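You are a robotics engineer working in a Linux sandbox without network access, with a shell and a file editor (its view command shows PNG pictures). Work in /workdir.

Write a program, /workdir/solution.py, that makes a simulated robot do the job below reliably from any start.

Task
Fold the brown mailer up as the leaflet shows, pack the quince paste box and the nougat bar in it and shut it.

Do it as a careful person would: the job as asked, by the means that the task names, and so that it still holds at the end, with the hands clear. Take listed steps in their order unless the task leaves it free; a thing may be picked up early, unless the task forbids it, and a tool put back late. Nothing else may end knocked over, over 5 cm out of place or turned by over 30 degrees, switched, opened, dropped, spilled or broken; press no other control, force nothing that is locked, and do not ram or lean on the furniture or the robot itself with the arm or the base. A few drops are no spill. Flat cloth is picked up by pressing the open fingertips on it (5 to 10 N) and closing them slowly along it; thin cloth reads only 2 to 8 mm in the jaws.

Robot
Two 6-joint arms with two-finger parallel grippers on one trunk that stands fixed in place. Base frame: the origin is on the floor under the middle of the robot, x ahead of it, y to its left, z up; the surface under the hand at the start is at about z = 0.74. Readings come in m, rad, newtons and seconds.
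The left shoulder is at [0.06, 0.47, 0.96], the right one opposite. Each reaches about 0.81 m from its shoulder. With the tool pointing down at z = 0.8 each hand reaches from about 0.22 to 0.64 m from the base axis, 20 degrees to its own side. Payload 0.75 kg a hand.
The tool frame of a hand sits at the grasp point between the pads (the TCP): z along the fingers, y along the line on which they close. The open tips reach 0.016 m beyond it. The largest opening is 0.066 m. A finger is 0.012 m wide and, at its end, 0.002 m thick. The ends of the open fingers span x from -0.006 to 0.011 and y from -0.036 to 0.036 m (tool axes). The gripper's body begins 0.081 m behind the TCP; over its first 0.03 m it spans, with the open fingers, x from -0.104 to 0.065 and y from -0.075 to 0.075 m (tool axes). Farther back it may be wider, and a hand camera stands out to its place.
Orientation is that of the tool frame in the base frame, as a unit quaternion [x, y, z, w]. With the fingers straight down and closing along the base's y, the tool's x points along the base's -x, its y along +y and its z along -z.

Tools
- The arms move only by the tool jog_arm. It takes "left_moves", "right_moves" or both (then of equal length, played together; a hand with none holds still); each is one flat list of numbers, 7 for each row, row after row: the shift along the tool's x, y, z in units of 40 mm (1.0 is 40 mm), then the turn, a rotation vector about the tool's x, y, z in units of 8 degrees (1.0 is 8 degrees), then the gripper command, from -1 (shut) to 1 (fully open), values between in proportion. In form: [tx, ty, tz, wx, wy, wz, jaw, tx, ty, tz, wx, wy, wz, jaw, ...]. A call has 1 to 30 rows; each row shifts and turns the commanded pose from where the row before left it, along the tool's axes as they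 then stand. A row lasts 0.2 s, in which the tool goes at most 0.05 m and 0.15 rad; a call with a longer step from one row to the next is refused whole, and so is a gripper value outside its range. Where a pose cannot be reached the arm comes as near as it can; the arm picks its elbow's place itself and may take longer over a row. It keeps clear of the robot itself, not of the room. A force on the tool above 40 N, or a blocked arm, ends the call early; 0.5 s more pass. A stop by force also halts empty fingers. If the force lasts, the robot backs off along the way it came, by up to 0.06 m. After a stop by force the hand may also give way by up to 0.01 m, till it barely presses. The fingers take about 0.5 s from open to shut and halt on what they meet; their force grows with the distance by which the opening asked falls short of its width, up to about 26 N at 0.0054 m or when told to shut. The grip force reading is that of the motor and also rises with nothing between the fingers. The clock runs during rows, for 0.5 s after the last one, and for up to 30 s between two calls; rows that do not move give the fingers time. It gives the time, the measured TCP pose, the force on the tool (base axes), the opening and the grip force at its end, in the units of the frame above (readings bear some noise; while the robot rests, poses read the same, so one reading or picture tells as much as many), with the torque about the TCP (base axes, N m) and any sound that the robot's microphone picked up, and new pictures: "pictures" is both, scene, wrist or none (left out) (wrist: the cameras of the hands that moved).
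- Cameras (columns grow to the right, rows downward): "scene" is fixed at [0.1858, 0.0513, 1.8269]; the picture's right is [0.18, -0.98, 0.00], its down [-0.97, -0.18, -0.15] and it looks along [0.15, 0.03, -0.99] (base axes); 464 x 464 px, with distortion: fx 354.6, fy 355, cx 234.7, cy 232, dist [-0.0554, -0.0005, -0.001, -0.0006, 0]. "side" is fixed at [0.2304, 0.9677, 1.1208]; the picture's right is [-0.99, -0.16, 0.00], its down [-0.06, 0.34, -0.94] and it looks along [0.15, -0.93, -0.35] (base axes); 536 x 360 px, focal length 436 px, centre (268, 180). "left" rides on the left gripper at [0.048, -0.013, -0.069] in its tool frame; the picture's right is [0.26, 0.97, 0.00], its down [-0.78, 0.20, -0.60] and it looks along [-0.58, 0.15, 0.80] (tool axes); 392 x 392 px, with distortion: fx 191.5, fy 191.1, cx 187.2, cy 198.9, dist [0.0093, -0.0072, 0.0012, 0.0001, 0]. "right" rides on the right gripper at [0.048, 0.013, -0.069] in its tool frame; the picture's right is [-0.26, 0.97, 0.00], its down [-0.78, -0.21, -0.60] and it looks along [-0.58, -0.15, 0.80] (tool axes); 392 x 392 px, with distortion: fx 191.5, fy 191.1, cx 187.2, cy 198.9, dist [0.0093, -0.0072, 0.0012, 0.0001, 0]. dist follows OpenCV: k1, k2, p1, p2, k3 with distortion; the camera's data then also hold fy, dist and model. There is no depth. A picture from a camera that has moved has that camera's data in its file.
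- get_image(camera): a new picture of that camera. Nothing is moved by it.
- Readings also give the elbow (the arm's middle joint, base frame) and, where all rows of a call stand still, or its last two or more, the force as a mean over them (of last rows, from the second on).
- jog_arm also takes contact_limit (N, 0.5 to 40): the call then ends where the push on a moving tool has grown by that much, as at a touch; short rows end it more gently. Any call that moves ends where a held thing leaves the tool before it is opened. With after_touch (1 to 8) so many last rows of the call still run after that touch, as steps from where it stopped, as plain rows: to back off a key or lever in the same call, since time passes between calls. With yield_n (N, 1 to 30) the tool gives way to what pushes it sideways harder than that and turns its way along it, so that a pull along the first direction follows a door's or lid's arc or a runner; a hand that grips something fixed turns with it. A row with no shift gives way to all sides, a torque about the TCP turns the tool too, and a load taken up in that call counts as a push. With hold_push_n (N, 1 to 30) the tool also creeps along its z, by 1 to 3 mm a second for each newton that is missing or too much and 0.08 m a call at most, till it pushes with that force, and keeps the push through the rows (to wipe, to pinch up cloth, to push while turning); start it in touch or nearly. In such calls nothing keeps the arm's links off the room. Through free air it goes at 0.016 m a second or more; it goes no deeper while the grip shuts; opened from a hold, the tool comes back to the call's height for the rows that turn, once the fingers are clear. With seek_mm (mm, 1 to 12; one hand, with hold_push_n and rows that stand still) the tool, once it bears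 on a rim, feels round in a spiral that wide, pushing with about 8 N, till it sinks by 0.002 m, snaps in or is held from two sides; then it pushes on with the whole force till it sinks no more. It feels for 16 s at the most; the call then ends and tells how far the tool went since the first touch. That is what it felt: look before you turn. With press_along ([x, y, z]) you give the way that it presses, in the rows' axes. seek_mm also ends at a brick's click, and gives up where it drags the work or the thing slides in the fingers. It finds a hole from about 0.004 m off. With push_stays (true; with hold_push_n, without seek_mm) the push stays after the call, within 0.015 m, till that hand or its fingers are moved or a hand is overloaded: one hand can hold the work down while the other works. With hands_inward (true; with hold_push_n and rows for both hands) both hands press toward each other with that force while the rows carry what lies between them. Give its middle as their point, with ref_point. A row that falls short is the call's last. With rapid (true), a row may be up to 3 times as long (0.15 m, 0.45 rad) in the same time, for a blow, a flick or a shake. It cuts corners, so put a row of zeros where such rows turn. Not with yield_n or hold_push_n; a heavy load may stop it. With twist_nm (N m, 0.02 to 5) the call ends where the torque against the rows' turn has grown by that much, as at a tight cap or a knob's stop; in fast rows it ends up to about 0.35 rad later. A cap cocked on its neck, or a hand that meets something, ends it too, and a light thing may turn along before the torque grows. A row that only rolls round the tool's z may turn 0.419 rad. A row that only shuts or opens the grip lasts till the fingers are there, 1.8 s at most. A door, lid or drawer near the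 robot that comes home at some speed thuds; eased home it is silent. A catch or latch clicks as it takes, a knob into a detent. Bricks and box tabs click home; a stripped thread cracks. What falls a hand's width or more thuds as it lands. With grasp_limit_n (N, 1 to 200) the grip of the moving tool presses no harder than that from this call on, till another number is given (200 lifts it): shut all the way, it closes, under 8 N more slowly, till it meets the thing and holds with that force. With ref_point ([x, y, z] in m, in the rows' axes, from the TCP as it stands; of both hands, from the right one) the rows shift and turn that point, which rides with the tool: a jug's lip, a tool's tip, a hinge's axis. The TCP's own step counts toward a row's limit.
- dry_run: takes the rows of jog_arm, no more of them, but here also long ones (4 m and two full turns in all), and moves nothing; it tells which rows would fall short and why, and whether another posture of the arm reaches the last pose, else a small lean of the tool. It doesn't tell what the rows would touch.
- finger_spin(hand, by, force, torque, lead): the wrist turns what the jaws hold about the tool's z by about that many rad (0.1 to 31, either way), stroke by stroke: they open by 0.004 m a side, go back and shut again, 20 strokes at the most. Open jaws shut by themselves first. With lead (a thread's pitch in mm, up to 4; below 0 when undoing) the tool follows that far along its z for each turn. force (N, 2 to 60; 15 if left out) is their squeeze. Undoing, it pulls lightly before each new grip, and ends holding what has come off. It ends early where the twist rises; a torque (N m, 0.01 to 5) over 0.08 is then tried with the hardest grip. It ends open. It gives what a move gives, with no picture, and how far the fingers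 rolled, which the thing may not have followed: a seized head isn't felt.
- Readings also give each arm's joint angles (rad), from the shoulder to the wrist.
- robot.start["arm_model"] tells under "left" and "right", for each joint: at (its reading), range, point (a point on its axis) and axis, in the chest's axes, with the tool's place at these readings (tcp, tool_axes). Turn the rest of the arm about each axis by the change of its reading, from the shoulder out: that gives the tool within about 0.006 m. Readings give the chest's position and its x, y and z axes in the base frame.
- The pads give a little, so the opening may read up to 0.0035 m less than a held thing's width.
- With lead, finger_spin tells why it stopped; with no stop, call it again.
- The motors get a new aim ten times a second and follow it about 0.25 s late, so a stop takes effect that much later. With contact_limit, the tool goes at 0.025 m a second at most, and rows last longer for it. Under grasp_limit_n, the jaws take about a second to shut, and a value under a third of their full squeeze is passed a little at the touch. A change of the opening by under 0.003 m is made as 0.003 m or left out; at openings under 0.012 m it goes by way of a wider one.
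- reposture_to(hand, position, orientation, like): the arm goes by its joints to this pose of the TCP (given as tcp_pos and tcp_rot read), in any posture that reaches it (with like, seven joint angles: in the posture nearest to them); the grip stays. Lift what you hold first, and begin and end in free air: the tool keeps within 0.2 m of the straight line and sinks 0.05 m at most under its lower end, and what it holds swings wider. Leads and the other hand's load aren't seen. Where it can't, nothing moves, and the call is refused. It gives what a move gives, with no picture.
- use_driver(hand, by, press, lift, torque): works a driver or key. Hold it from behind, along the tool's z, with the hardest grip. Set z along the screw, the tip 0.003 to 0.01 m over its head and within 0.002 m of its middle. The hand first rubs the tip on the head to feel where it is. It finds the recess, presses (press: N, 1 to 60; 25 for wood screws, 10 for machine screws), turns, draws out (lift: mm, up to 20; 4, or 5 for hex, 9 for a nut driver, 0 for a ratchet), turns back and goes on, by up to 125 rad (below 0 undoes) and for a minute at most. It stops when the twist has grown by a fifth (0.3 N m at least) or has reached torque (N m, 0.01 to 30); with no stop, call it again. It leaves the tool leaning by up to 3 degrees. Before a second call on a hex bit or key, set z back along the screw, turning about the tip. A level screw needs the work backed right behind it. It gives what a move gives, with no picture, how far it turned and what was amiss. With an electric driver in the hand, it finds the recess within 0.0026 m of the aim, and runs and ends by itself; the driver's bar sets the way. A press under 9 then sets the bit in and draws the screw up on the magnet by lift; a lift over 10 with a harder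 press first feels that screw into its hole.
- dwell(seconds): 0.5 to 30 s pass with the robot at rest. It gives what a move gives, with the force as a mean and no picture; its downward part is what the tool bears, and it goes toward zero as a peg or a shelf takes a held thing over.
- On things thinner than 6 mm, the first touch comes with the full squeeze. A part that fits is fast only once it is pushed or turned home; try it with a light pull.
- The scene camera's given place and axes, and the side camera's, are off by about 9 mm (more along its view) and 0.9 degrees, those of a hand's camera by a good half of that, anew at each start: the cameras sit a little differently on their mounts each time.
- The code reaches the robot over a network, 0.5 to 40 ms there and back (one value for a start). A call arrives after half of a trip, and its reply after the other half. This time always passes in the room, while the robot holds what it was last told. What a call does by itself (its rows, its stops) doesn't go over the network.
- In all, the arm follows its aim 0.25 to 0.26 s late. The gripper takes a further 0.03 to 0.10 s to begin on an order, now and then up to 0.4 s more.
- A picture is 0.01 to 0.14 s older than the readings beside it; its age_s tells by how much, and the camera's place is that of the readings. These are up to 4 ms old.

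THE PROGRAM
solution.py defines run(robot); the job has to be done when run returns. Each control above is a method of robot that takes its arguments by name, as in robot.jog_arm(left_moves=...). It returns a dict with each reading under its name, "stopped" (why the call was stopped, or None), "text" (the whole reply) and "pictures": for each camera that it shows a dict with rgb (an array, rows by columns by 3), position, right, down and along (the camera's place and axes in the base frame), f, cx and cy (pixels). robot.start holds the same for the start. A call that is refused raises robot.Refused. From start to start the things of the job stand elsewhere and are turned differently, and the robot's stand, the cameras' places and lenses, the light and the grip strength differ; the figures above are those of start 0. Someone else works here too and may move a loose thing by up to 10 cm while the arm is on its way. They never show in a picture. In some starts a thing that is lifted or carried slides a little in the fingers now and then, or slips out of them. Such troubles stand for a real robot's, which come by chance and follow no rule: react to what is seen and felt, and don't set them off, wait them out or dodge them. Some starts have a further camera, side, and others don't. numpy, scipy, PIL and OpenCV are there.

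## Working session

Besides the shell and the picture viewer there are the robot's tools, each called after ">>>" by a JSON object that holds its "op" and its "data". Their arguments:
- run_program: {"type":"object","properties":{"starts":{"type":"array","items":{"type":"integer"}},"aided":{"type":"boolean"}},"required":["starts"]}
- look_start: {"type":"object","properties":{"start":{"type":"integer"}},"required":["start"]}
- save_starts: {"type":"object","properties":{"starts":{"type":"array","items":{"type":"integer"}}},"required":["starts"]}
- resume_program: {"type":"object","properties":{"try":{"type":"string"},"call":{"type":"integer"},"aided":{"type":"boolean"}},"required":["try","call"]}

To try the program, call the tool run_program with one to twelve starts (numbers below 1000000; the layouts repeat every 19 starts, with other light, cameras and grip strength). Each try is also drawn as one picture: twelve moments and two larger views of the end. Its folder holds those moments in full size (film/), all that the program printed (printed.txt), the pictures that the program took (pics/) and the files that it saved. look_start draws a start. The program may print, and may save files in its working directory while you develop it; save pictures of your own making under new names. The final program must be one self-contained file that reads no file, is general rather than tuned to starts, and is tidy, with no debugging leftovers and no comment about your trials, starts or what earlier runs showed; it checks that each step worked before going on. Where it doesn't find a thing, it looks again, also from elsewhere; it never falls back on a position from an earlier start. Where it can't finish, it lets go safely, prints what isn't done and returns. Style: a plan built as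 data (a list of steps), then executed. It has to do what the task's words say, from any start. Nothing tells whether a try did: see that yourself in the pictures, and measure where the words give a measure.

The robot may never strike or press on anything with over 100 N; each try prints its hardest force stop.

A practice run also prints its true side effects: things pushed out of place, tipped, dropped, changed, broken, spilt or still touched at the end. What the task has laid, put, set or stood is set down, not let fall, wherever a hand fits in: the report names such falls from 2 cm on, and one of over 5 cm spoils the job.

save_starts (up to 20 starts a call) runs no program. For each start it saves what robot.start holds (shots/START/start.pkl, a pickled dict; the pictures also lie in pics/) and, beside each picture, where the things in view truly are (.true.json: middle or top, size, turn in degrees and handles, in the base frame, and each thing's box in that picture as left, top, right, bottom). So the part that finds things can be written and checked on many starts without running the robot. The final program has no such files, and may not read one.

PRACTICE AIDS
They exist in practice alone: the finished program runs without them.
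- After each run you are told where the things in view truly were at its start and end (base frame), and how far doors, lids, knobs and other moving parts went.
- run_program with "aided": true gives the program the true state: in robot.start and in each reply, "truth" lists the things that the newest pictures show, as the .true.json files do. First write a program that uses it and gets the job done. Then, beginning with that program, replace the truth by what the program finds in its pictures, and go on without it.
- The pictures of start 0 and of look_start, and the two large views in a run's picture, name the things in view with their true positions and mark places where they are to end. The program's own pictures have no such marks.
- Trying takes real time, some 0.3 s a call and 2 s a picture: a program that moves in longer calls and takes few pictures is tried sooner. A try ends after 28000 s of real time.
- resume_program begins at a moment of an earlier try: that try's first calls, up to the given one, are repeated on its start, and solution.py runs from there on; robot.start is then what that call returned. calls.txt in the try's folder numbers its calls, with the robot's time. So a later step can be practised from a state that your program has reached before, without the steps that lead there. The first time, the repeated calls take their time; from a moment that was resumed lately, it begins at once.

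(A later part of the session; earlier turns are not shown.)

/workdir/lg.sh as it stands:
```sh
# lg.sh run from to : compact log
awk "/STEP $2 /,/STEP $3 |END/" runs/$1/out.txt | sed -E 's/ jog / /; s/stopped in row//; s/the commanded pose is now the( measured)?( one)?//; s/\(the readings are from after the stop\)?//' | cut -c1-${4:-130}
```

```bash
cd /workdir; sed -n 301,576p src/p4.py
```

```text
    point = vec(-56.5, 35, 1.5) + 61.3 * slope(-X, angle) - depth * slope(-X, max(angle, 90 - tilt)) - 1.5 * across
    return by_finger(point, turn(X, -15) @ facing(-X, tilt, -1), -1, gap, force * across)


def fold_front_wall(job, side):
    """Card springs back, so the wall is bent far past upright and held there for a while."""
    work, other = job.hands(side)
    hold_for_front(other)
    start = front_finger(22, OPEN, 0)
    work.travel(by_finger(vec(-130, 35, 150), start.axes, -1, OPEN))
    work.move([by_finger(point, start.axes, -1, OPEN) for point in (vec(-130, 35, 30), vec(-124, 35, 8))], step=15)
    work.move([front_finger(angle, np.interp(angle, [60, 120], [OPEN, 33]),
                            np.interp(angle, [22, 60, 75, 80, 148], [0.8, 5, 5.8, 7.6, 12.6]))
               for angle in (22, *range(30, 141, 10), 148)], step=6)
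    job.arms.wait(11)
    ways = [front_finger(angle, 33 if angle > 110 else OPEN, max(0, angle - 90) / 6) for angle in range(135, 74, -15)]
    work.move(ways + [ways[-1]._replace(point=ways[-1].point + vec(-5, 0, 100))], step=10)
    other.lift_off()


def lid_grip(back, lid, forward=0, up=0, y=66, gap=0):
    return Way(*on_panel('lid', {'back': back, 'lid': lid}, vec(185, y, 1.5), PINCH), gap, vec(forward, 0, up))


def fold_back_wall(job, side):
    """Bend the back wall far past upright by way of the lid, which is bent backward meanwhile."""
    work, other = job.hands(side)
    other.hold(vec(-10, -5, 0), OVER_FLOOR, OPEN, vec(5, 0, -26))
    grip_lid(work, job.chain(), 185, 66)
    path = ((52, -15, -10, -10), (68, -38, -8, -8), (82, -54, -8, -8), (96, -64, -8, -9), (108, -70, -7, -10))
    work.move([lid_grip(*each) for each in path if each[0] > job.angles['back'] + 3], step=5, sweep=3)
    other.lift_off(80)
    other.move([Way(vec(-45, -40, 120), OVER_FLOOR), Way(vec(-45, -200, 150), OVER_FLOOR)])
    for each in ((130, -72, -4, -16), (146, -76, -2, -22), (158, -80, -2, -26)):
        work.move([lid_grip(*each)], step=5, sweep=3)
    job.arms.wait(12)
    path = ((140, -74, -2, -15), (128, -66, -3, -10), (108, -56, -2, -4), (92, -46))
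    work.move([lid_grip(*each) for each in path], step=8, sweep=4.5)
    work.move([lid_grip(92, -46, y=y, gap=43) for y in (66, 66, 66, 180)], step=20)


def ear_finger(end, angle):
    """The shut fingers holding the ear of the front (end -1) or back (end 1) wall at an angle."""
    along = turn(Z, end * angle) @ Y
    across, yaw = end * np.cross(Z, along), np.interp(angle, [0, 80], [0, 22 if end > 0 else -6])
    point = vec(end * 60 + 1.5, 90, 18) + 40 * along - across * np.interp(angle, [0, 60, 90], [10, 6, 5])
    return Way(point, lean(yaw - 90, 40, yaw - 90), 0, across * np.interp(angle, [0, 17, 134], [0, 1.2, 5]))


def fold_ears(job, side):
    """The open hand that holds the floor also keeps the two walls from leaning in."""
    work, other = job.hands(side)
    other.hold(vec(0, -45, 0), BETWEEN_WALLS, OPEN, -20 * Z)
    for name, end, start in (('front ear', -1, vec(-102, 120, 17)), ('back ear', 1, vec(126, 113, 17))):
        if job.angles[name, side] < EAR_IN:
            axes = ear_finger(end, 0).axes
            work.travel(Way(start + vec(0, 90, 45), axes, 0))
            work.move([Way(start + vec(0, 35, 5), axes), Way(start, axes)], step=20)
            work.move([ear_finger(end, angle) for angle in (*range(-20, 121, 20), 134)], step=8)
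            job.arms.wait(10)
            ways = [ear_finger(end, angle)._replace(force=NO_FORCE) for angle in (110, 85, 62)]
            work.move(ways + [ways[-1]._replace(point=ways[-1].point + vec(0, 80, 45))], step=15)
    other.lift_off()


def hold_between_walls(hand):
    hand.hold(vec(0, -37, 0), lean(90, 13, -90), 14, vec(0, 5, -26))


def square_walls(job, side):
    """Within some ten degrees a crease stays where it is put: set both walls upright."""
    work, other = job.hands(side)
    hold_between_walls(other)
    if job.angles['front'] < UPRIGHT:
        axes = turn(X, -20) @ facing(-X, 8, -1)

        def behind(angle, rise=0):
            point = vec(-56.5, 50, 1.5 + rise) + 48 * slope(-X, angle) - 1.5 * slope(-X, angle + 90)
            return by_finger(point, axes, -1, 43)

        work.travel(behind(58, 120))
        work.move([behind(58)])
        work.move([behind(88.5)] * 2, step=6)
        work.move([behind(75), behind(75, 120)])
    if job.angles['back'] < UPRIGHT:
        work.travel(LOOKOUT)
        grip_lid(work, job.chain(), 185, 72)
        work.move([lid_grip(88, -46, -2, -2, y=72)] * 2, step=5, sweep=3)
        work.move([lid_grip(88, -46, y=y, gap=43) for y in (72, 72, 72, 180)], step=20)
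    other.lift_off()


# ---------------------------------------------------------------------------------------------
# Actions: the side walls

def pry_side_wall(job, side):
    """The hand first tilts about its inner fingertip, which keeps the outer wall down."""
    work, other = job.hands(side)
    hold_between_walls(other)
    pry(work, vec(0, 159.5, 0), Y, 62.1, [(0, 7, 4.5, 0), (10, 9.5, -5.5, 0.4), (20, 12, -5.5, 0.8),
                                          (30, 12, -5.5, 1.2), (45, 12, -0.5, 1.6), (60, 8, 4.5, 1.9)])
    other.lift_off()


def on_inner_wall(outer, top, inner, lever):
    return on_panel(('inner', 1), {('outer', 1): outer, ('top', 1): top, ('inner', 1): inner}, (163 + lever) * Y)


def raising_finger(outer, top, inner, lever, tilt, gap, push):
    """The inner fingertip under the inner wall, `lever` from its crease. While the wall is low, it
    is the finger's flank that bears on the wall's edge."""
    axes, flank, angle = facing(Y, tilt), 118 - tilt, outer + top + inner
    end, frame = on_inner_wall(outer, top, inner, 58.6)
    room = (end[2] - 3) / slope(Y, flank)[2] if angle < flank else np.inf
    point = end - slope(Y, max(angle, flank)) * min(58.6 - lever, room)
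    return by_finger(point + axes[:, 1] * np.interp(angle + tilt, [180, 225], [2, 0]), axes, -1, gap, push * frame[:, 2])


def curling_finger(top, inner, lever, gap, push, pull=0):
    """The outer fingertip against the upright outer wall, the inner one on the inner wall, where
    it pushes on the wall and pulls along it."""
    point, frame = on_inner_wall(90, top, inner, lever)
    force = frame @ vec(0, pull, push)
    force[1] = min(force[1], 0) - 3
    return by_finger(point, facing(Y, np.degrees(np.arccos(min((95 - point[1]) / gap, 1)))), -1, gap, force)


# The crease at the top of the outer wall is stiffer than that of the inner wall. It bends only
# under a fingertip that starts close to it and keeps sliding away from it.
RAISING = [(0, 1, 23, 39, 40, 0, 0), (6, 4, 31, 39, 41, 0, 1), (13, 7, 38, 39, 42, 0, 2), (24, 10, 43, 39, 46, 0, 2),
           (40, 10, 42, 40, 52, 30, 3), (58, 10, 42, 41, 57, 58, 4), (76, 10, 42, 41, 57, 60, 4)]
CLOSING_IN = [(8, 38, 41, 51, 2), (6, 36, 24, 38, 1), (6, 36, 11, 22, 1)]
CURLING = [(7, 42, 5.5, 22, 3), (20, 42, 7, 22, 9, 6), (45, 44, 9.5, 22, 10, 7), (70, 46, 12.5, 22, 9, 6),
           (100, 46, 17, 22, 8, 4)]
CURLING_AGAIN = [(30, 75, 4, 18, 2), (38, 85, 4, 14, 8, 6), (55, 85, 6, 14, 12, 10), (70, 85, 9, 14, 12, 10),
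                 (88, 80, 12, 14, 12, 10)]
TUCKING = [(97, 58, 26, 22, 6), (92, 72, 35, 22, 3)]
SQUEEZING = [(25, 28), (29, 20), (25, 18), (22, 16), (19, 14), (16, 12), (12, 10)]


def roll_side_wall(job, side):
    """Raise the outer wall, roll the inner wall over the ears, squeeze the two together so that
    the tabs find their slots, and press the roll down till they click."""
    work, other = job.hands(side)
    down, across = lean(0, 0, 0), lean(0, 0, 90)
    hold_between_walls(other)
    job.arms.heard = ''
    if roll_angle(job, side) < 230:
        start, creased = raising_finger(*RAISING[0]), job.angles['inner', side] > 52
        work.travel(start._replace(point=start.point + vec(0, 35, 80)))
        work.move([start._replace(point=start.point + vec(0, 25, 4))])
        work.follow([raising_finger(*each) for each in RAISING], step=6, sweep=4)
        work.follow([curling_finger(*each) for each in CLOSING_IN + (CURLING_AGAIN if creased else CURLING)],
                    step=6, sweep=4)
        job.arms.wait(10)
        work.follow([curling_finger(*each) for each in TUCKING], step=6, sweep=4)
    else:
        work.travel(by_finger(vec(0, 100, 120), down, 1, 40))
        work.move([by_finger(vec(0, 100, 28), down, 1, 40)], step=15)
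    work.follow([by_finger(vec(0, 95, z), facing(Y, max(0, gap - 16) / 3), 1, gap) for gap, z in SQUEEZING], step=5)
    work.move([Way(vec(0, 90, 10), down, 0)] * 4)
    for force in (10, 17, 23, 29):
        if 'click' not in job.arms.heard and work.arm.load < 31:
            work.move([Way(vec(0, 90, 9), down, 0, -force * Z)] * 2)
    work.move([Way(vec(0, 90, 9), down, 0)] * 2)
    work.move([Way(vec(0, 89, 11), down, 33)] * 3 + [Way(vec(0, 89, 120), down)], step=15)
    other.lift_off()
    other.travel(Way(vec(0, -200, 200), BETWEEN_WALLS))
    work.travel(Way(vec(0, 88, 120), across, 60))
    job.arms.settle(work.arm)
    work.move([Way(vec(0, 88, 75), across)], step=15)
    work.move([Way(vec(0, 88, 66), across, 60, -force * Z) for force in (0, 8, 16, 24, 24, 24, 10, 0)], step=4)
    work.move([Way(vec(0, 88, 150), across)])
    if 'click' in job.arms.heard:
        job.latched.add(side)


def roll_angle(job, side):
    return sum(job.angles[name, side] for name in ('outer', 'top', 'inner'))


# ---------------------------------------------------------------------------------------------
# Actions: the lid

def fold_wing(job, side):
    """Turn the wing up between the fingers, then push it over and squeeze it flat on the lid."""
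    work, other = job.hands(side)
    chain, start = job.chain(), job.angles['wing', side]
    other.hold(vec(-5, -20, 0), lean(60, 8, 180), 0, vec(0, 3, -24))

    def grip(wing, y, gap):
        point, axes = vec(180 + (y - 107) * 0.466, y, 1.5), turn(Z, -25) @ PINCH
        return Way(*on_panel(('wing', 1), {**chain, ('wing', 1): wing}, point, axes), gap)

    def astride(y, gap, force=0):
        return by_finger(*on_panel('lid', chain, vec(182, y, -1.5), PINCH), 1, gap, -force * Y)

    if start < 45:
        work.travel(grip(start, 185, 43))
        work.move([grip(start, 107, 43)], step=20)
        work.pinch(*grip(start, 107, 0)[:2])
        work.move([grip(wing, 107, 0) for wing in (20, 35, 50, 65, 80, 92) if wing > start], sweep=4.5)
        job.arms.wait(7)
        work.move([grip(75, 107, 0), grip(55, 107, 0)], sweep=4.5)
        work.move([grip(55, 107, 23)] * 3 + [grip(55, 165, 23)], step=15)
        work.move([astride(160, 31)])
    else:
        work.travel(astride(170, 31))
    path = ((120, 31, 0), (105, 34, 2), (95, 39, 3), (83, 42, 5), (65, 42, 6), (45, 42, 6), (30, 42, 2), (30, 34, 0),
            (30, 27, 0))
    work.move([astride(*each) for each in path for _ in range(3)], step=6)
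    job.arms.wait(10)
    work.move([astride(30, 64)] * 3 + [astride(175, 64)], step=15)
    other.lift_off()


def hold_by_side_wall(hand):
    """The flank of the shut fingers lies on the side wall's top."""
    hand.hold(vec(-5, -88.5, 67.5), lean(90, 72, 0), 0, vec(0, 3, -20), above=60)


def crease_tuck(job, side):
    """Take the tuck flap from the side and carry it forward, bending it and the lid."""
    work, other = job.hands(side)
    chain = job.chain()

    def grip(lid, tuck, y=63, gap=0):
        angles = {**chain, 'lid': lid, 'tuck': tuck}
        return Way(*on_panel('tuck', angles, vec(262, y, 1.5), PINCH @ turn(Z, 180)), gap)

    hold_by_side_wall(other)
    work.travel(grip(chain['lid'], chain['tuck'], 160, 43))
    work.move([grip(chain['lid'], chain['tuck'], 63, 43)], step=20)
    work.pinch(*grip(chain['lid'], chain['tuck'])[:2])
    path = ((-35, 12), (-20, 30), (0, 48), (15, 60), (25, 68), (35, 76), (42, 80), (50, 85))
    work.move([grip(*each) for each in path if each[0] > chain['lid']], step=10, sweep=4.5)
    job.arms.wait(9)
    work.move([grip(32, 66), grip(14, 49)], step=10, sweep=4.5)
    work.move([grip(14, 49, y, 26) for y in (63, 63, 63, 170)], step=15)
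    other.lift_off(60)


def shutting_finger(panel, lid, tuck, lever, tilt, gap, force):
    """The front finger on the outside of the tuck flap, or the rear finger on the lid."""
    crease, finger = (229, -1) if panel == 'tuck' else (119.8, 1)
    point, frame = on_panel(panel, {'back': 90, 'lid': lid, 'tuck': tuck}, vec(crease + lever, -30, 0))
    axes = turn(X, -26) @ lean(0, tilt, -90)
    lift = 2.5 * (frame[2, 2] ** 2 if panel == 'tuck' else 1)
    return by_finger(point + lift * Z, axes, finger * np.sign(axes[0, 1]), gap, frame[:, 2] * force)


SHUTTING = [('tuck', 20, 49, 35, 0, 45, 0), ('tuck', 36, 56, 35, 3, 45, 1), ('tuck', 45, 62, 35, 7, 45, 2),
            ('tuck', 57, 75, 33, 16, 45, 3), ('tuck', 59, 95, 33, 18, 45, 5), ('tuck', 60, 113, 33, 18, 45, 6),
            ('tuck', 65, 111, 31, 20, 45, 6), ('tuck', 70, 108, 28, 22, 45, 6),
            ('lid', 71, 0, 64, 20, 52, 4), ('lid', 78, 0, 64, 10, 60, 5), ('lid', 85, 0, 64, 3, 64, 6),
            ('lid', 90, 0, 64, 0, 64, 10)]


def shut_lid(job, side):
    """One finger steers the tuck flap in behind the front wall; the other then presses the lid."""
    work, other = job.hands(side)
    lid = min(job.angles['lid'], 55)
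    hold_by_side_wall(other)
    start = shutting_finger('tuck', lid - 7, job.angles['tuck'] - 4, 35, 0, 45, 0)
    work.travel(start._replace(point=start.point + vec(-10, 190, 30)))
    work.move([start._replace(point=start.point + 20 * Z)])
    work.move([start], step=6)
    for each in SHUTTING:
        if each[1] > lid:
            work.move([shutting_finger(*each)], step=6, sweep=3.5)
    job.arms.wait(12)
    point, axes = work.goal()
    work.move([Way(point + shift, axes) for shift in (0 * Z, 30 * Z, vec(0, 100, 100))], step=10)
    other.lift_off(60)
```

```bash
cd /workdir; cat src/p5.py src/dev.py
```

```text
# ---------------------------------------------------------------------------------------------
# Actions: the goods

# size: length, width, height. side: where it lies at first. slot: its x in the mailer, and the
# hand's tilt as it is set down there.
Good = namedtuple('Good', 'name size side slot tilt')
QUINCE = Good('quince paste box', (110, 46, 19), -1, 19, 15)
NOUGAT = Good('nougat bar', (125, 34, 18), 1, -20, -13)

# Where a good lies, in the base frame: its middle, the direction of its length, its size as it lies.
Place = namedtuple('Place', 'middle yaw size')


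def grip_axes(arm, point, yaw, tilt=0):
    """Of the two ways to grip across a direction, the one that twists the wrist least."""
    def twist(axes):
        try:
            return abs(arm.solve(point, axes)[5])
        except Trouble:
            return np.inf
    return min((lean(0, tilt, yaw + half) for half in (0, 180)), key=twist)


def find_good(job, good):
    """Look for a good where it was last seen, then from other places. Returns the arm that saw it."""
    x, y, _ = job.pose
    spots = [vec(370, y + good.side * 380), vec(360, y + good.side * 220), vec(x, y), vec(470, y + good.side * 300),
             vec(290, y + good.side * 300), vec(360, y + good.side * 540), vec(360, y - good.side * 300)]
    if good in job.goods:
        spots.insert(0, job.goods.pop(good).middle[:2])
    for spot in spots:
        arm = job.arms.arm[good.side if good.side * (spot[1] - y) > -60 else -good.side]
        way = Way(vec(*spot, TABLE + 200) + arm.side * 60 * Y, lean(-90 * arm.side, 17, 0), OPEN)
        try:
            job.arms.travel({arm: [way, way]})
        except Trouble:
            continue
        place = job.measure(arm, good)
        if place:
            job.goods[good] = place
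            return arm
        job.park()
    raise Trouble(f'the {good.name} is nowhere to be seen')


def take(job, good):
    """Grip a good across its width. It is measured again on the way down, in case it was moved."""
    arm = find_good(job, good)
    for height in (130, 50, 50, 50):
        place = job.goods[good]
        axes = grip_axes(arm, place.middle, place.yaw)
        job.arms.travel({arm: [Way(place.middle + height * Z, axes, OPEN)] * 2})
        now = job.measure(arm, good)
        if now is None:
            raise Trouble(f'the {good.name} is no longer there')
        job.goods[good] = now
        if height == 50 and np.linalg.norm(now.middle - place.middle) < 6:
            break
    axes = grip_axes(arm, now.middle, now.yaw)
    job.arms.travel({arm: [Way(now.middle + 45 * Z, axes)]})
    job.arms.move({arm: [Way(now.middle, axes)]}, step=12)
    job.arms.move({arm: [Way(now.middle, axes, 0)] * 8}, resumes=0, grasp_limit_n=20)
    if abs(arm.width - now.size[1]) > 5:
        job.arms.move({arm: [Way(now.middle, axes, OPEN)] * 4}, grasp_limit_n=200)
        raise Trouble(f'the {good.name} is not in the fingers')
    return arm


def put(job, arm, gap):
    """Open the fingers and draw them out."""
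    point, axes = arm.goal
    job.arms.move({arm: [Way(point, axes, gap)] * 5}, grasp_limit_n=200)
    job.arms.move({arm: [Way(point - back * axes[:, 2], axes) for back in (20, 100)]}, step=20)


def crowding(job, good):
    """How far a good reaches into the room that the hands need beside the mailer."""
    if good not in job.goods:
        return np.inf
    middle, yaw, size = job.goods[good]
    half = (size[0] * abs(np.sin(np.radians(yaw))) + size[1] * abs(np.cos(np.radians(yaw)))) / 2
    return 292 + half - good.side * (middle[1] - folding_place(job)[1])


def make_room(job, good):
    find_good(job, good)
    if crowding(job, good) > 0:
        arm = take(job, good)
        point, axes = arm.goal
        shift = good.side * (crowding(job, good) + 25) * Y
        job.arms.move({arm: [Way(point + each, axes) for each in (8 * Z, shift + 8 * Z, shift + Z)]},
                      step=15, resumes=0)
        put(job, arm, OPEN)
        job.goods[good] = job.goods[good]._replace(middle=point + shift)
        find_good(job, good)


def pack(job, good):
    """Lay a good along the front or back wall, with the hand leaning away from that wall."""
    if good in job.goods and is_packed(job, good):
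        return
    arm = take(job, good)
    point, axes = arm.goal
    size = job.goods[good].size
    origin, frame = floor_frame(job.pose)
    slot = origin + frame @ vec(good.slot, 0, 12 + size[2] / 2)
    laid = frame @ grip_axes(arm, slot, 90, good.tilt)
    over = slot - 85 * laid[:, 2]
    beside = origin + frame @ vec(-10, arm.side * 160, 115)
    job.arms.move({arm: [Way(vec(*point[:2], max(point[2] + 25, TABLE + 110)), axes)]}, step=20, resumes=0)
    job.arms.move({arm: arm.route([Way(beside, laid), Way(over, laid)])}, step=25, resumes=0)
    if abs(arm.width - size[1]) > 5:
        raise Trouble(f'the {good.name} has slipped out of the fingers')
    job.arms.move({arm: [Way(slot, laid)]}, step=12, resumes=0)
    put(job, arm, size[1] + 6)
    job.goods[good] = Place(slot, job.pose[2] + 90, size)
    find_good(job, good)


def is_packed(job, good):
    if good not in job.goods:
        return False
    origin, frame = floor_frame(job.pose)
    x, y, z = (job.goods[good].middle - origin) @ frame
    return abs(x) < 42 and abs(y) < 40 and z < 42


# ---------------------------------------------------------------------------------------------
# The plan

EAR_IN, UPRIGHT, TRIES = 81, 85, 4
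LEFT, RIGHT, NEAR = 1, -1, 'near'

# action and lack are called with the job and the subject; lack tells how much is missing of the
# step's result. After two attempts a lack of `slack` is accepted. rests gives the angles at which
# the creases that the action works on should come to rest. The steps in `needs` are checked, and
# repeated if need be, before each attempt.
Step = namedtuple('Step', 'name action subject lack slack rests needs', defaults=(0, {}, ()))


def crease(name, side):
    return name if name in PANELS else (name, side)


def short_of(least):
    """By how many degrees the named creases are bent too little."""
    return lambda job, side: max(angle - job.angles[crease(name, side)] for name, angle in least.items())


def astray(job, place):
    return max(abs(job.pose[:2] - place(job)).max() - 8, 2 * (abs(job.pose[2]) - 6))


def wings_flat(job, _):
    return min(6 - job.angles['wing', raised_side(job)], 8 - job.angles['back'])


def walls_leaning(job, side):
    return 0 if job.latched else short_of({'front': UPRIGHT, 'back': UPRIGHT})(job, side)


def flap_flat(job, side):
    return 17 - roll_angle(job, side)


def wall_loose(job, side):
    return side not in job.latched or abs(job.angles['outer', side] - 90) > 8


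def unpacked(job, good):
    return not is_packed(job, good)


ROOM = [Step('make room beside the mailer', make_room, good, crowding) for good in (QUINCE, NOUGAT)]
TO_FLAT_PLACE, TO_FOLDING_PLACE, TO_PACKING_PLACE = (
    Step('slide the mailer into place', drag, place, astray, 4) for place in (flat_place, folding_place, packing_place))
WING_RAISED = Step('raise a wing', pry_wing, NEAR, wings_flat, 1, {'wing': 11}, [TO_FLAT_PLACE])
FRONT_RAISED = Step('raise the front wall', pry_front_wall, NEAR, short_of({'front': 19}), 4, {'front': 26},
                    [TO_FOLDING_PLACE])
EARS_IN = {side: Step('fold the ears in', fold_ears, side, short_of({'front ear': EAR_IN, 'back ear': EAR_IN}), 7,
                      {'front ear': 85, 'back ear': 85}, [TO_FOLDING_PLACE]) for side in (LEFT, RIGHT)}
WALLS_UPRIGHT = Step('set the walls upright', square_walls, NEAR, walls_leaning, 2, {'front': 88, 'back': 88})
SIDE_RAISED = {side: Step('raise a side wall', pry_side_wall, side, flap_flat, 3, {'outer': 0, 'top': 0, 'inner': 23},
                          [TO_FOLDING_PLACE]) for side in (LEFT, RIGHT)}

PLAN = [
    Step('find the flat mailer', calibrate, None, lambda job, _: job.scene is None),
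    *ROOM,
    Step('lift the back wall', lift_back_wall, None, short_of({'back': 34}), 6, {'back': 47, 'lid': 0},
         [TO_FLAT_PLACE, WING_RAISED]),
    Step('fold the front wall up', fold_front_wall, NEAR, short_of({'front': 83}), 4, {'front': 90, 'front ears': -25},
         [TO_FOLDING_PLACE, FRONT_RAISED]),
    Step('fold the back wall up', fold_back_wall, NEAR, short_of({'back': 84}), 4,
         {'back': 92, 'lid': -48, 'back ears': -44}, [TO_FOLDING_PLACE]),
    *EARS_IN.values(),
    *[Step('roll a side wall in', roll_side_wall, side, wall_loose, 0,
           {'outer': 90, 'top': 90, 'inner': 90, 'front ear': 90, 'back ear': 90},
           [TO_FOLDING_PLACE, EARS_IN[side], WALLS_UPRIGHT, SIDE_RAISED[side]]) for side in (LEFT, RIGHT)],
    *[Step('fold a wing in', fold_wing, side, short_of({'wing': 87}), 3, {'wing': 92}, [TO_FOLDING_PLACE])
      for side in (LEFT, RIGHT)],
    Step('pack the quince paste box', pack, QUINCE, unpacked, needs=[TO_PACKING_PLACE]),
    Step('pack the nougat bar', pack, NOUGAT, unpacked),
    Step('fold the tuck flap', crease_tuck, LEFT, short_of({'lid': -5, 'tuck': 40}), 5, {'lid': 12, 'tuck': 49}),
    Step('shut the lid', shut_lid, LEFT, short_of({'lid': 86}), 0, {'lid': 91, 'tuck': 88}),
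]


def carry_out(job, step):
    """Repeat a step's action till its result is seen."""
    attempts = 0
    while step.lack(job, step.subject) > (step.slack if attempts >= 2 else 0):
        if attempts == TRIES:
            raise Trouble(f'{TRIES} attempts to {step.name} have failed')
        attempts += 1
        for need in step.needs:
            carry_out(job, need)
        subject = job.near_side() if step.subject == NEAR else step.subject
        try:
            step.action(job, subject)
        except Trouble as trouble:
            print(f'{step.name}: {trouble}')
            job.back_off()
        if job.scene is not None:
            job.look({crease(name.rstrip('s'), side): angle for name, angle in step.rests.items()
                      for side in ((LEFT, RIGHT) if name.endswith('s') else [subject])})


def run(robot):
    job = Job(robot)
    for index, step in enumerate(PLAN):
        try:
            carry_out(job, step)
        except Trouble as trouble:
            job.back_off()
            print(f'Stopped: {trouble}. Not done: ' + '; '.join(each.name for each in PLAN[index:]))
            return
    print('The mailer is folded, packed and shut.')


# ======================================================================= development only
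import pickle, time, traceback
np.set_printoptions(precision=1, suppress=True, linewidth=200)
NM = {'front wall': 'front', 'back wall': 'back', 'lid': 'lid', 'tuck flap': 'tuck'}
for _s, _n in ((1, 'left'), (-1, 'right')):
    for _a, _b in (('front ear', 'front ear'), ('back ear', 'back ear'), ('lid wing', 'wing'), ('outer wall', 'outer'), ('wall top', 'top'), ('inner wall', 'inner')):
        NM[f'{_n} {_a}'] = (_b, _s)
def short(k): return k[0].upper() if isinstance(k, str) else ''.join(w[0] for w in k[0].split()) + 'LR'[k[1] < 0]
def show(A): return ' '.join(f'{short(k)}={v:.0f}' for k, v in A.items() if abs(v) > 1.5)
class Spy:
    def __init__(s, robot):
        s.robot, s.start, s.Refused, s.n, s.T, s.A, s.P = robot, robot.start, robot.Refused, 0, {}, {}, None
        s.out = open('out.txt', 'w'); s.job = None; s.pics = []; s.data = []; s.moves = []; s.clock = 0; s.eat(s.start); s.lastA = {}
    def eat(s, r):
        s.clock = r.get('clock', s.clock)
        for t in r.get('truth', []):
            s.T[t['name']] = t
            if t['name'] == 'brown mailer': s.P = vec(t['centre'][0] * 1000, t['centre'][1] * 1000, (t['yaw'] + 180) % 180 - 90)
            elif 'now' in t: s.A[NM[t['name'][13:]]] = t['now']
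    def say(s, *a): print(*a, file=s.out, flush=True)
    def __getattr__(s, name):
        def f(**k):
            r = getattr(s.robot, name)(**k); s.n += 1; s.eat(r)
            if name == 'get_image': s.pics.append(r['pictures'][k['camera']])
            elif s.job:
                t = f'  {s.n} {s.clock:.0f}s {name[:3]}'
                for a in s.job.arms.arm.values():
                    if a.name + '_moves' in k or k.get('hand') == a.name:
                        a.read(r); p = a.fingertips(a.joints)[0]; o, M = floor_frame(s.job.pose)
                        t += f" {a.name[0].upper()}{np.round((p - o) @ M).astype(int).tolist()} e{np.round((p - a.goal[0]) @ M, 1).tolist()} F{np.linalg.norm(r[a.name + '_contact_force']):.0f} w{a.width:.0f}".replace(', ', ',')
                        s.moves.append((s.n, a.name, a.aim, a.joints, a.trend, a.force))
                if r.get('stopped'): t += ' STOP ' + r['stopped'][:90]
                if r.get('heard'): t += ' HEARD ' + r['heard']
                if 'out of reach' in r['text']: t += ' OUT OF REACH'; print(r['text'][:900], file=s.out)
                ch = {k_: v for k_, v in s.A.items() if abs(v - s.lastA.get(k_, 0)) > 1.9}; s.lastA.update(ch)
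                if s.P is not None and abs(s.P - s.job.pose).max() > 1.9: t += f' dP{np.round(s.P - s.job.pose).astype(int).tolist()}'
                s.say(t, '|', ' '.join(f'{short(k_)}={v:.0f}' for k_, v in ch.items()))
            return r
        return f
_View, _track, _measure, _fit, _carry, _Job, _run = View, track, measure_good, measure_arms, carry_out, Job, run
class View(_View):
    def __init__(s, picture, pose=None): _View.__init__(s, picture, pose); s.raw = ({k: v for k, v in picture.items()}, pose)
def track(views, pose, angles, expected):
    t = time.process_time()
    est = _track(views, pose, angles, expected) if OPT['track'] else None
    true = (SPY.P.copy(), {**angles, **SPY.A}) if SPY.P is not None else None
    SPY.data.append(('look', SPY.step, [v.raw for v in views], pose.copy(), dict(angles), expected, true, est))
    if true: SPY.say('TRUE', true[0], show(true[1]))
    if est: SPY.say('SEEN', est[0], show(est[1]), f'{time.process_time() - t:.0f}s')
    return est if est and not (true and OPT['truth']) else true
def measure_good(view, good, *more):
    est = _measure(view, good, *more) if OPT['goods'] else None
    t = SPY.T.get(good.name); true = t and Place(1000 * np.array(t['centre']), t['yaw'], good.size)
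    SPY.data.append(('good', SPY.step, view.raw, tuple(good), true and tuple(true), est and tuple(est), more))
    SPY.say('GOOD', good.name[:3], true and (true.middle, true.yaw), est and (est.middle, round(est.yaw), est.size))
    return est if OPT['goods'] and not (true and OPT['truth']) else true
def measure_arms(arms, shots, guess):
    SPY.data.append(('cal', [(a.name, q, v.raw) for a, q, v in shots], guess, SPY.P))
    e, p = _fit(arms, shots, guess)
    SPY.say('CAL', p, 'true', SPY.P)
    for a in arms: SPY.say('  ', a.name, e[a] / Arm.ERROR_SPREAD)
    if SPY.P is not None and OPT['anchor']:
        o0, M0 = floor_frame(p); o1, M1 = floor_frame(SPY.P); Q = M1 @ M0.T
        for a in arms:
            foot = a.shoulder - 160 * Z
            e[a][12:15] = o1 + Q @ (foot + e[a][12:15] - o0) - foot; e[a][15:] = rotvec(Q @ cv2.Rodrigues(e[a][15:])[0])
        p = SPY.P.copy()
    return e, p
def state(job):
    return dict(n=SPY.n, A=SPY.A, P=SPY.P, T=SPY.T, arm={k: dict(a.__dict__) for k, a in job.arms.arm.items()}, goods={tuple(k): tuple(v) for k, v in job.goods.items()},
                job={k: v for k, v in job.__dict__.items() if k not in ('robot', 'arms', 'goods')})
def carry_out(job, step):
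    if step not in PLAN or SPY.depth:
        if step.lack(job, step.subject) > 0: SPY.say(f'NEED {step.name} call {SPY.n}')
        return _carry(job, step)
    i = PLAN.index(step); SPY.step = (i, step.name)
    if i < SPY.first or i > OPT.get('last', 99): return
    SPY.states[i] = pickle.dumps(state(job)); SPY.say(f'STEP {i} {step.name} call {SPY.n} t={SPY.clock:.0f}')
    SPY.depth = 1; _carry(job, step); SPY.depth = 0
class Job(_Job):
    def __init__(s, robot):
        _Job.__init__(s, robot) if not OPT.get('resume') else s.restore(robot)
        SPY.job = s
    def restore(s, robot):
        name, i = OPT['resume']; S = pickle.loads(pickle.load(open(f'/workdir/runs/{name}/states.pkl', 'rb'))[i])
        s.robot = robot; s.arms = Arms.__new__(Arms); s.arms.robot = robot; s.arms.heard = ''; s.arms.arm = {}
        for k, d in S['arm'].items(): s.arms.arm[k] = Arm.__new__(Arm); s.arms.arm[k].__dict__.update(d)
        s.__dict__.update(S['job']); s.goods = {Good(*k): Place(*v) for k, v in S['goods'].items()}
        SPY.first, SPY.n = i, S['n']
        if 'truth' in robot.start: SPY.A, SPY.P, SPY.T = {**S['A'], **SPY.A}, S['P'], S['T']
def run(robot):
    global SPY, print
    SPY = Spy(robot); SPY.states, SPY.first, SPY.step, SPY.depth = {}, 0, None, 0
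    import builtins
    def print(*a, **k):
        builtins.print(*a, **k)
        if 'file' not in k: SPY.say('PRINT', *a)
    try: _run(SPY)
    except Exception: SPY.say(traceback.format_exc()); builtins.print('CRASH')
    finally:
        SPY.say('END', SPY.n, SPY.clock, time.process_time())
        pickle.dump(SPY.states, open('states.pkl', 'wb')); pickle.dump((SPY.data, SPY.moves), open('data.pkl', 'wb'))
```

View /workdir/runs/053_start14/film.png

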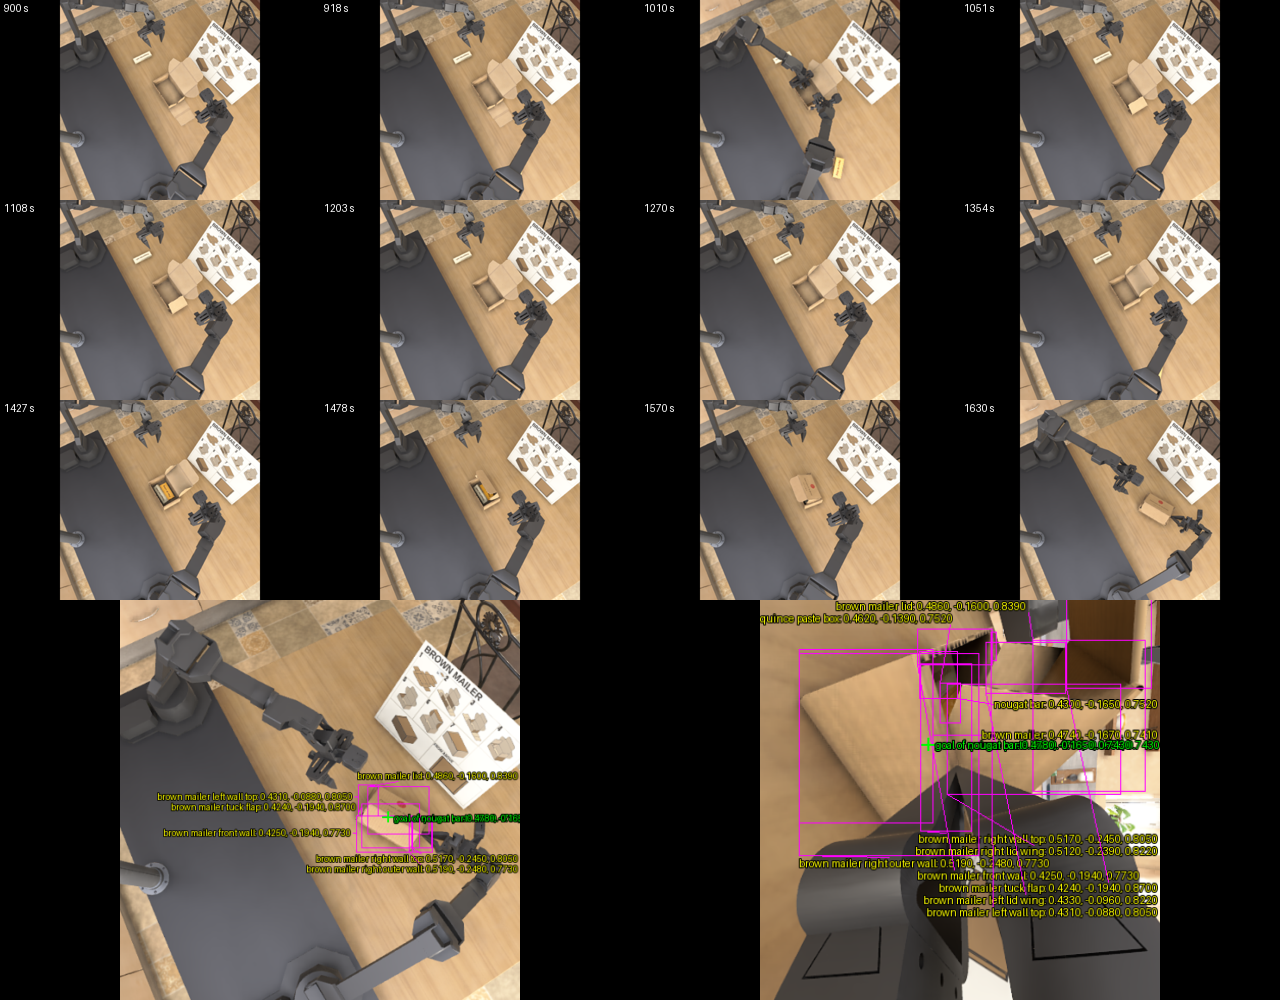

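```bash
cd /workdir; sh lg.sh 053_start14 9 10 120 | grep -v " rep " | head -150
```

```text
STEP 9 roll a side wall in call 443 t=900
NEED slide the mailer into place call 443
  444 904s L[-5,0,150] e[0.1,0.2,-0.1] F13 w66 | beL=90 oL=90 tL=90 iL=89 B=89 feL=90 L=-49 F=88 beR=86 wR=9 feR=86
  445 906s L[-5,1,11] e[-0.5,0.9,-0.6] F3 w66 | 
  446 907s L[-6,2,3] e[-0.8,1.6,1.3] F31 w66 | 
  447 908s L[-6,2,3] e[-0.8,1.5,1.3] F22 w66 | 
  448 910s L[-19,-1,3] e[-4.8,0.8,1.2] F9 w66 dP[-11, -3, 0] | 
  449 912s L[-5,2,153] e[0.2,2.4,1.3] F4 w66 | 
  450 916s L[49,214,216] e[-0.8,-1.1,1.2] F9 w66 R[50,-214,217] e[0.3,1.2,2.0] F6 w66 | 
TRUE [375.  14.   3.] F=88 B=89 L=-49 feL=90 beL=90 oL=90 tL=90 iL=89 feR=85 beR=86 wR=9
NEED raise a side wall call 455
  456 924s L[8,63,158] e[7.6,25.6,7.9] F9 w14 | 
  457 926s L[0,37,148] e[0.0,0.1,-1.7] F9 w14 | 
  458 928s L[0,37,12] e[0.1,-0.2,-0.1] F3 w14 | 
  459 929s L[0,35,5] e[-0.0,-1.5,2.9] F33 w14 dP[0, -2, 0] | 
  460 930s L[0,35,5] e[-0.0,-1.6,2.9] F28 w14 dP[0, -2, 0] | 
  461 934s R[1,-199,152] e[0.9,-0.3,-0.6] F4 w66 dP[0, -2, 0] | 
  462 936s R[0,-197,13] e[-0.4,-0.7,-1.5] F3 w66 dP[0, -2, 0] | 
  463 939s R[1,-194,3] e[1.4,-5.8,1.4] F30 w66 dP[0, -2, 0] | 
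  464 943s R[2,-157,61] e[1.9,0.5,5.2] F7 w66 dP[1, -2, 0] | tR=8 iR=56
  465 945s R[1,-197,45] e[1.2,-0.2,1.4] F8 w66 dP[1, -2, 0] | tR=-0 iR=26
  466 947s R[0,-198,164] e[0.2,-1.4,0.4] F4 w66 dP[1, -2, 0] | 
  467 949s L[2,39,151] e[2.3,2.0,-0.9] F3 w14 | 
  468 956s L[42,189,206] e[-8.0,-25.7,-8.7] F8 w66 R[50,-217,217] e[-0.2,-1.7,1.9] F7 w66 | 
  469 957s L[50,215,215] e[0.4,0.1,0.2] F7 w66 R[50,-217,217] e[-0.4,-1.8,1.9] F6 w66 | 
TRUE [375.  13.   3.] F=88 B=89 L=-49 feL=90 beL=90 oL=90 tL=90 iL=89 feR=85 beR=86 wR=9 iR=26
  475 965s L[8,64,159] e[8.0,26.6,8.6] F8 w14 | 
  476 967s L[0,37,148] e[-0.0,-0.2,-1.5] F9 w14 | 
  477 968s L[-2,37,11] e[-1.8,-0.5,-1.2] F3 w14 | 
  478 970s L[-1,36,5] e[-1.4,-0.8,2.9] F35 w14 | 
  479 971s L[-1,36,5] e[-1.4,-0.9,2.9] F30 w14 | 
  480 975s R[0,-250,82] e[0.4,-0.9,-1.6] F2 w0 | 
  481 976s R[0,-239,8] e[0.1,0.6,0.2] F6 w0 | 
  482 978s R[1,-215,3] e[1.2,-0.3,-0.5] F6 w0 | 
  483 979s R[3,-203,31] e[3.4,1.7,4.8] F5 w0 | oR=4 tR=4 iR=36
  484 981s R[2,-189,50] e[1.7,1.5,3.7] F4 w0 | oR=8 tR=8 iR=46
  485 983s R[2,-167,70] e[1.6,0.6,2.6] F3 w0 | oR=18 tR=11 iR=53
  486 984s R[-1,-157,73] e[-1.4,-0.3,-1.1] F1 w30 | oR=35
  487 986s R[-1,-131,74] e[-0.9,2.3,0.0] F7 w58 dP[1, -2, 0] | oR=53
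  488 988s R[-1,-102,74] e[-0.8,-0.4,-1.7] F7 w61 dP[1, -2, 0] | beR=88 oR=70 feR=88
  489 989s R[-1,-79,82] e[-0.6,-0.1,0.9] F5 w51 dP[1, -2, 0] | beR=90 oR=90 tR=6 iR=39 feR=90
  490 991s R[4,-87,80] e[3.5,-0.4,7.1] F11 w38 | beR=92 tR=2 iR=30
  491 992s R[2,-91,72] e[1.9,-0.3,1.2] F5 w23 | iR=33
  492 993s R[1,-93,68] e[1.2,-0.5,2.7] F13 w22 | iR=31
  493 994s R[0,-90,67] e[0.0,-0.2,0.9] F10 w22 | tR=12 iR=42
  494 996s R[-1,-87,65] e[-0.5,0.2,1.0] F7 w22 | tR=33 iR=50
  495 998s R[-3,-87,52] e[-3.3,-2.3,-6.7] F9 w22 | beR=89 oR=87 tR=76 iR=60
  496 1000s R[-3,-86,41] e[-2.9,-0.7,-4.4] F8 w21 dP[1, -2, 0] | oR=89 tR=98 iR=55
  497 1010s dwe dP[1, -2, 0] | 
  498 1012s R[-3,-85,37] e[-2.9,-0.4,-0.9] F13 w22 dP[1, -2, 0] | 
  499 1013s R[0,-85,33] e[0.2,0.3,6.7] F7 w22 dP[1, -2, 0] | iR=59
  500 1014s R[1,-83,29] e[0.6,-0.4,0.4] F7 w25 dP[1, -2, 0] | 
  501 1016s R[1,-81,22] e[0.8,-0.1,0.5] F5 w30 dP[1, -2, 0] | iR=57
  502 1017s R[1,-82,22] e[0.8,0.4,3.1] F10 w25 dP[1, -2, 0] | iR=60
  503 1018s R[1,-82,22] e[0.9,1.8,5.5] F12 w24 dP[1, -2, 0] | 
  504 1018s R[1,-83,22] e[1.0,2.8,7.7] F13 w24 dP[1, -2, 0] | 
  505 1019s R[1,-83,22] e[1.0,4.3,9.8] F15 w24 dP[1, -2, 0] | 
  506 1020s R[1,-83,22] e[1.0,5.9,11.8] F18 w23 dP[1, -2, 0] | iR=63
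  507 1022s R[1,-84,22] e[0.9,6.2,11.6] F9 w22 dP[2, -2, 0] | tR=93 iR=70
  508 1023s R[1,-84,22] e[1.2,6.0,12.8] F23 w22 dP[2, -2, 0] | 
  509 1024s R[1,-84,22] e[1.3,5.7,12.8] F27 w21 dP[2, -2, 0] | 
  510 1024s R[1,-84,22] e[1.4,5.5,12.9] F35 w21 dP[2, -2, 0] | iR=72
  511 1026s R[1,-84,22] e[1.1,5.6,12.8] F11 w21 dP[2, -2, 0] | tR=91
  512 1028s R[-1,-90,122] e[-1.0,-1.0,2.1] F3 w33 dP[2, -2, 0] | beR=86 tR=59 iR=40 feR=86
  513 1030s L[2,39,155] e[2.2,2.3,2.7] F4 w14 | oR=51
  514 1032s L[0,199,201] e[-0.3,-1.2,0.9] F6 w14 | 
  515 1036s R[1,-89,121] e[0.7,-0.6,1.4] F9 w60 | 
  517 1038s R[0,-88,73] e[0.5,-0.3,-1.5] F2 w60 | oR=49 tR=67 iR=45
  518 1040s R[0,-88,67] e[0.3,0.0,1.0] F9 w60 | tR=62 iR=57
  519 1042s R[0,-87,153] e[-0.2,1.0,3.2] F4 w60 dP[0, -3, 0] | tR=59 iR=40
  520 1048s L[46,214,214] e[-4.3,-1.5,-1.3] F8 w66 R[43,-196,207] e[-6.5,19.0,-7.9] F8 w66 dP[0, -3, 0] | 
  521 1050s L[50,215,215] e[0.0,0.2,0.5] F7 w66 R[51,-215,217] e[0.9,0.4,1.6] F7 w66 dP[0, -3, 0] | 
TRUE [375.  10.   3.] F=88 B=89 L=-49 feL=90 beL=90 oL=90 tL=90 iL=89 feR=86 beR=86 wR=9 oR=48 tR=59 iR=40
  527 1058s L[7,64,159] e[7.2,26.7,8.6] F8 w14 | 
  528 1060s L[-1,38,149] e[-0.8,1.1,-1.1] F7 w14 | 
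  529 1061s L[-1,36,12] e[-0.8,-1.4,-0.1] F4 w14 | 
  530 1063s L[0,35,5] e[-0.2,-1.8,2.9] F33 w14 | 
  531 1064s L[0,35,5] e[-0.2,-1.8,2.9] F29 w14 | 
  532 1067s R[0,-250,84] e[0.4,-0.3,0.4] F3 w0 | 
  533 1068s R[1,-240,7] e[1.4,-0.1,-0.6] F5 w0 | 
  534 1070s R[1,-215,2] e[0.9,0.1,-1.7] F5 w0 | 
  535 1072s R[2,-204,29] e[1.8,0.8,2.6] F3 w0 | 
  536 1074s R[0,-187,50] e[0.2,2.9,3.3] F3 w0 | 
  537 1076s R[1,-165,71] e[0.9,2.8,3.6] F3 w0 | 
  538 1077s R[-1,-154,73] e[-1.3,1.9,-0.7] F1 w30 | 
  539 1078s R[-2,-131,74] e[-2.0,1.9,-0.8] F6 w58 | 
  540 1080s R[-2,-102,74] e[-2.3,0.1,-2.3] F6 w61 | oR=63
  541 1082s R[0,-78,81] e[0.1,0.9,0.3] F5 w51 | beR=90 oR=90 feR=90
  542 1083s R[3,-81,84] e[2.5,5.2,10.7] F9 w37 | oR=88 tR=89
  543 1084s R[0,-86,76] e[-0.3,4.2,5.9] F7 w22 | beR=88 oR=68 tR=71 feR=87
  544 1086s R[0,-88,77] e[-0.1,4.1,11.6] F22 w20 | tR=92 iR=16
  545 1087s R[-1,-82,76] e[-0.6,7.9,10.1] F6 w22 | oR=71 tR=75 iR=37 feR=94
  546 1089s R[-1,-78,73] e[-0.6,8.5,9.7] F5 w21 | feR=89
  547 1091s R[0,-76,70] e[-0.2,8.9,11.6] F22 w21 | 
PRINT roll a side wall in: the fingers are stuck
  548 1093s L[-1,66,118] e[-0.9,2.0,-1.2] F4 w28 | 
  549 1095s L[1,65,190] e[0.9,1.0,-0.3] F4 w28 | 
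  550 1097s R[-1,-132,171] e[-1.0,-0.4,1.7] F4 w35 dP[2, 0, 0] | oR=52 tR=59 iR=40 feR=86
  551 1098s R[1,-132,191] e[0.5,-0.6,1.4] F4 w35 dP[2, 0, 0] | 
  552 1105s L[44,197,212] e[-6.0,-17.7,-2.8] F8 w66 R[50,-215,219] e[-0.2,-0.4,4.2] F3 w66 dP[2, 0, 0] | 
  553 1106s L[50,214,216] e[0.3,-0.5,1.0] F8 w66 R[50,-215,220] e[-0.3,-0.3,4.8] F3 w66 dP[2, 0, 0] | 
TRUE [377.  10.   3.] F=89 B=89 L=-50 feL=90 beL=90 oL=90 tL=90 iL=89 feR=86 beR=86 wR=9 oR=52 tR=59 iR=40
  559 1114s L[7,64,158] e[7.4,26.7,8.0] F8 w14 | 
  560 1116s L[-1,38,150] e[-0.9,1.4,-0.2] F8 w14 | 
  561 1117s L[-1,36,12] e[-0.6,-0.8,0.1] F3 w14 | 
  562 1119s L[-1,36,5] e[-0.8,-0.6,2.9] F35 w14 | 
  563 1120s L[-1,36,5] e[-0.8,-0.7,2.9] F28 w14 | 
  564 1123s R[1,-249,83] e[1.2,0.8,-0.8] F2 w0 | 
  565 1125s R[0,-239,7] e[-0.3,0.7,-1.0] F4 w0 | 
  566 1126s R[0,-214,2] e[0.2,0.7,-1.5] F6 w0 | 
  567 1128s R[3,-203,28] e[2.6,1.6,2.1] F4 w0 | 
  568 1130s R[1,-188,48] e[1.4,2.1,1.8] F4 w0 | 
  569 1132s R[0,-165,70] e[0.4,2.7,2.9] F3 w0 | 
  570 1133s R[-3,-154,73] e[-2.6,2.5,-0.6] F2 w30 | 
  571 1135s R[-3,-131,73] e[-3.1,1.9,-1.3] F5 w58 | 
  572 1137s R[-1,-103,72] e[-0.7,-0.5,-4.4] F6 w61 | oR=62
  573 1138s R[-1,-79,80] e[-1.1,0.4,-0.4] F4 w51 | beR=90 oR=90 feR=90
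  574 1140s R[2,-86,81] e[1.9,0.2,7.2] F10 w38 | 
  575 1141s R[-2,-90,69] e[-2.4,0.2,-1.3] F3 w22 | 
  576 1142s R[-3,-92,63] e[-3.3,0.1,-2.8] F11 w22 | 
  577 1143s R[-3,-89,62] e[-3.3,0.7,-3.9] F9 w23 | 
  578 1146s R[-4,-86,59] e[-3.8,1.0,-5.0] F6 w22 | tR=64
  579 1148s R[-5,-86,50] e[-5.0,-0.8,-8.9] F7 w22 | oR=88 tR=88 iR=50
  580 1149s R[-5,-86,40] e[-4.6,-0.2,-5.3] F6 w22 | tR=93 iR=60
  581 1160s dwe | tR=97
  582 1161s R[-4,-83,35] e[-4.1,1.0,-2.7] F12 w22 | oR=90 iR=58
  583 1162s R[0,-84,30] e[0.5,1.1,3.7] F9 w23 | iR=62
  584 1164s R[0,-83,28] e[-0.1,-0.2,-0.6] F9 w24 | 
  585 1165s R[1,-80,21] e[0.8,0.2,-0.2] F5 w29 | 
  586 1166s R[1,-83,20] e[0.9,-0.2,1.7] F10 w24 | iR=64
  587 1167s R[1,-83,20] e[1.0,1.3,4.0] F11 w24 | 
  588 1168s R[1,-83,20] e[1.1,2.7,6.2] F14 w23 | 
  589 1170s R[1,-84,20] e[1.1,3.4,8.1] F16 w20 | tR=88 iR=77
  590 1170s R[1,-84,20] e[1.2,5.1,10.1] F17 w20 | tR=86 iR=80
  591 1172s R[2,-89,20] e[1.6,0.7,9.9] F5 w8 | tR=70 iR=110
  592 1173s R[2,-90,20] e[1.9,0.5,11.0] F25 w8 | 
  593 1174s R[2,-90,20] e[2.0,0.3,10.7] F26 w8 | tR=73 iR=107
  594 1175s R[2,-90,19] e[2.4,0.2,10.1] F28 w8 | tR=78 iR=103
  595 1176s R[2,-90,19] e[2.5,0.1,9.7] F33 w8 HEARD click, click | tR=81 iR=100
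  596 1177s R[2,-90,19] e[2.1,0.5,9.6] F15 w8 | 
  597 1180s R[0,-90,121] e[0.4,-1.2,1.5] F3 w34 | 
  598 1182s L[0,37,151] e[0.4,0.3,-0.7] F3 w14 | 
  599 1184s L[1,199,201] e[1.1,-1.5,1.3] F5 w14 | 
  600 1187s R[0,-89,121] e[0.4,-0.7,0.6] F9 w60 | 
  602 1189s R[0,-89,74] e[0.1,-1.3,-1.0] F3 w60 | 
  603 1192s R[0,-89,66] e[0.4,-0.5,0.5] F8 w60 | tR=91 iR=89
  604 1193s R[0,-87,154] e[0.3,0.6,4.1] F4 w60 dP[-2, -4, 0] | 
  605 1199s L[46,213,215] e[-3.9,-1.8,-0.2] F7 w66 R[43,-197,207] e[-7.0,18.5,-7.8] F9 w66 dP[-2, -4, 0] | 
  606 1201s L[51,214,216] e[1.3,-0.6,1.0] F6 w66 R[50,-214,216] e[0.4,1.5,1.4] F8 w66 dP[-2, -4, 0] | 
TRUE [375.   6.   3.] F=89 B=89 L=-50 feL=90 beL=90 oL=90 tL=90 iL=89 feR=90 beR=90 wR=10 oR=90 tR=90 iR=89
```

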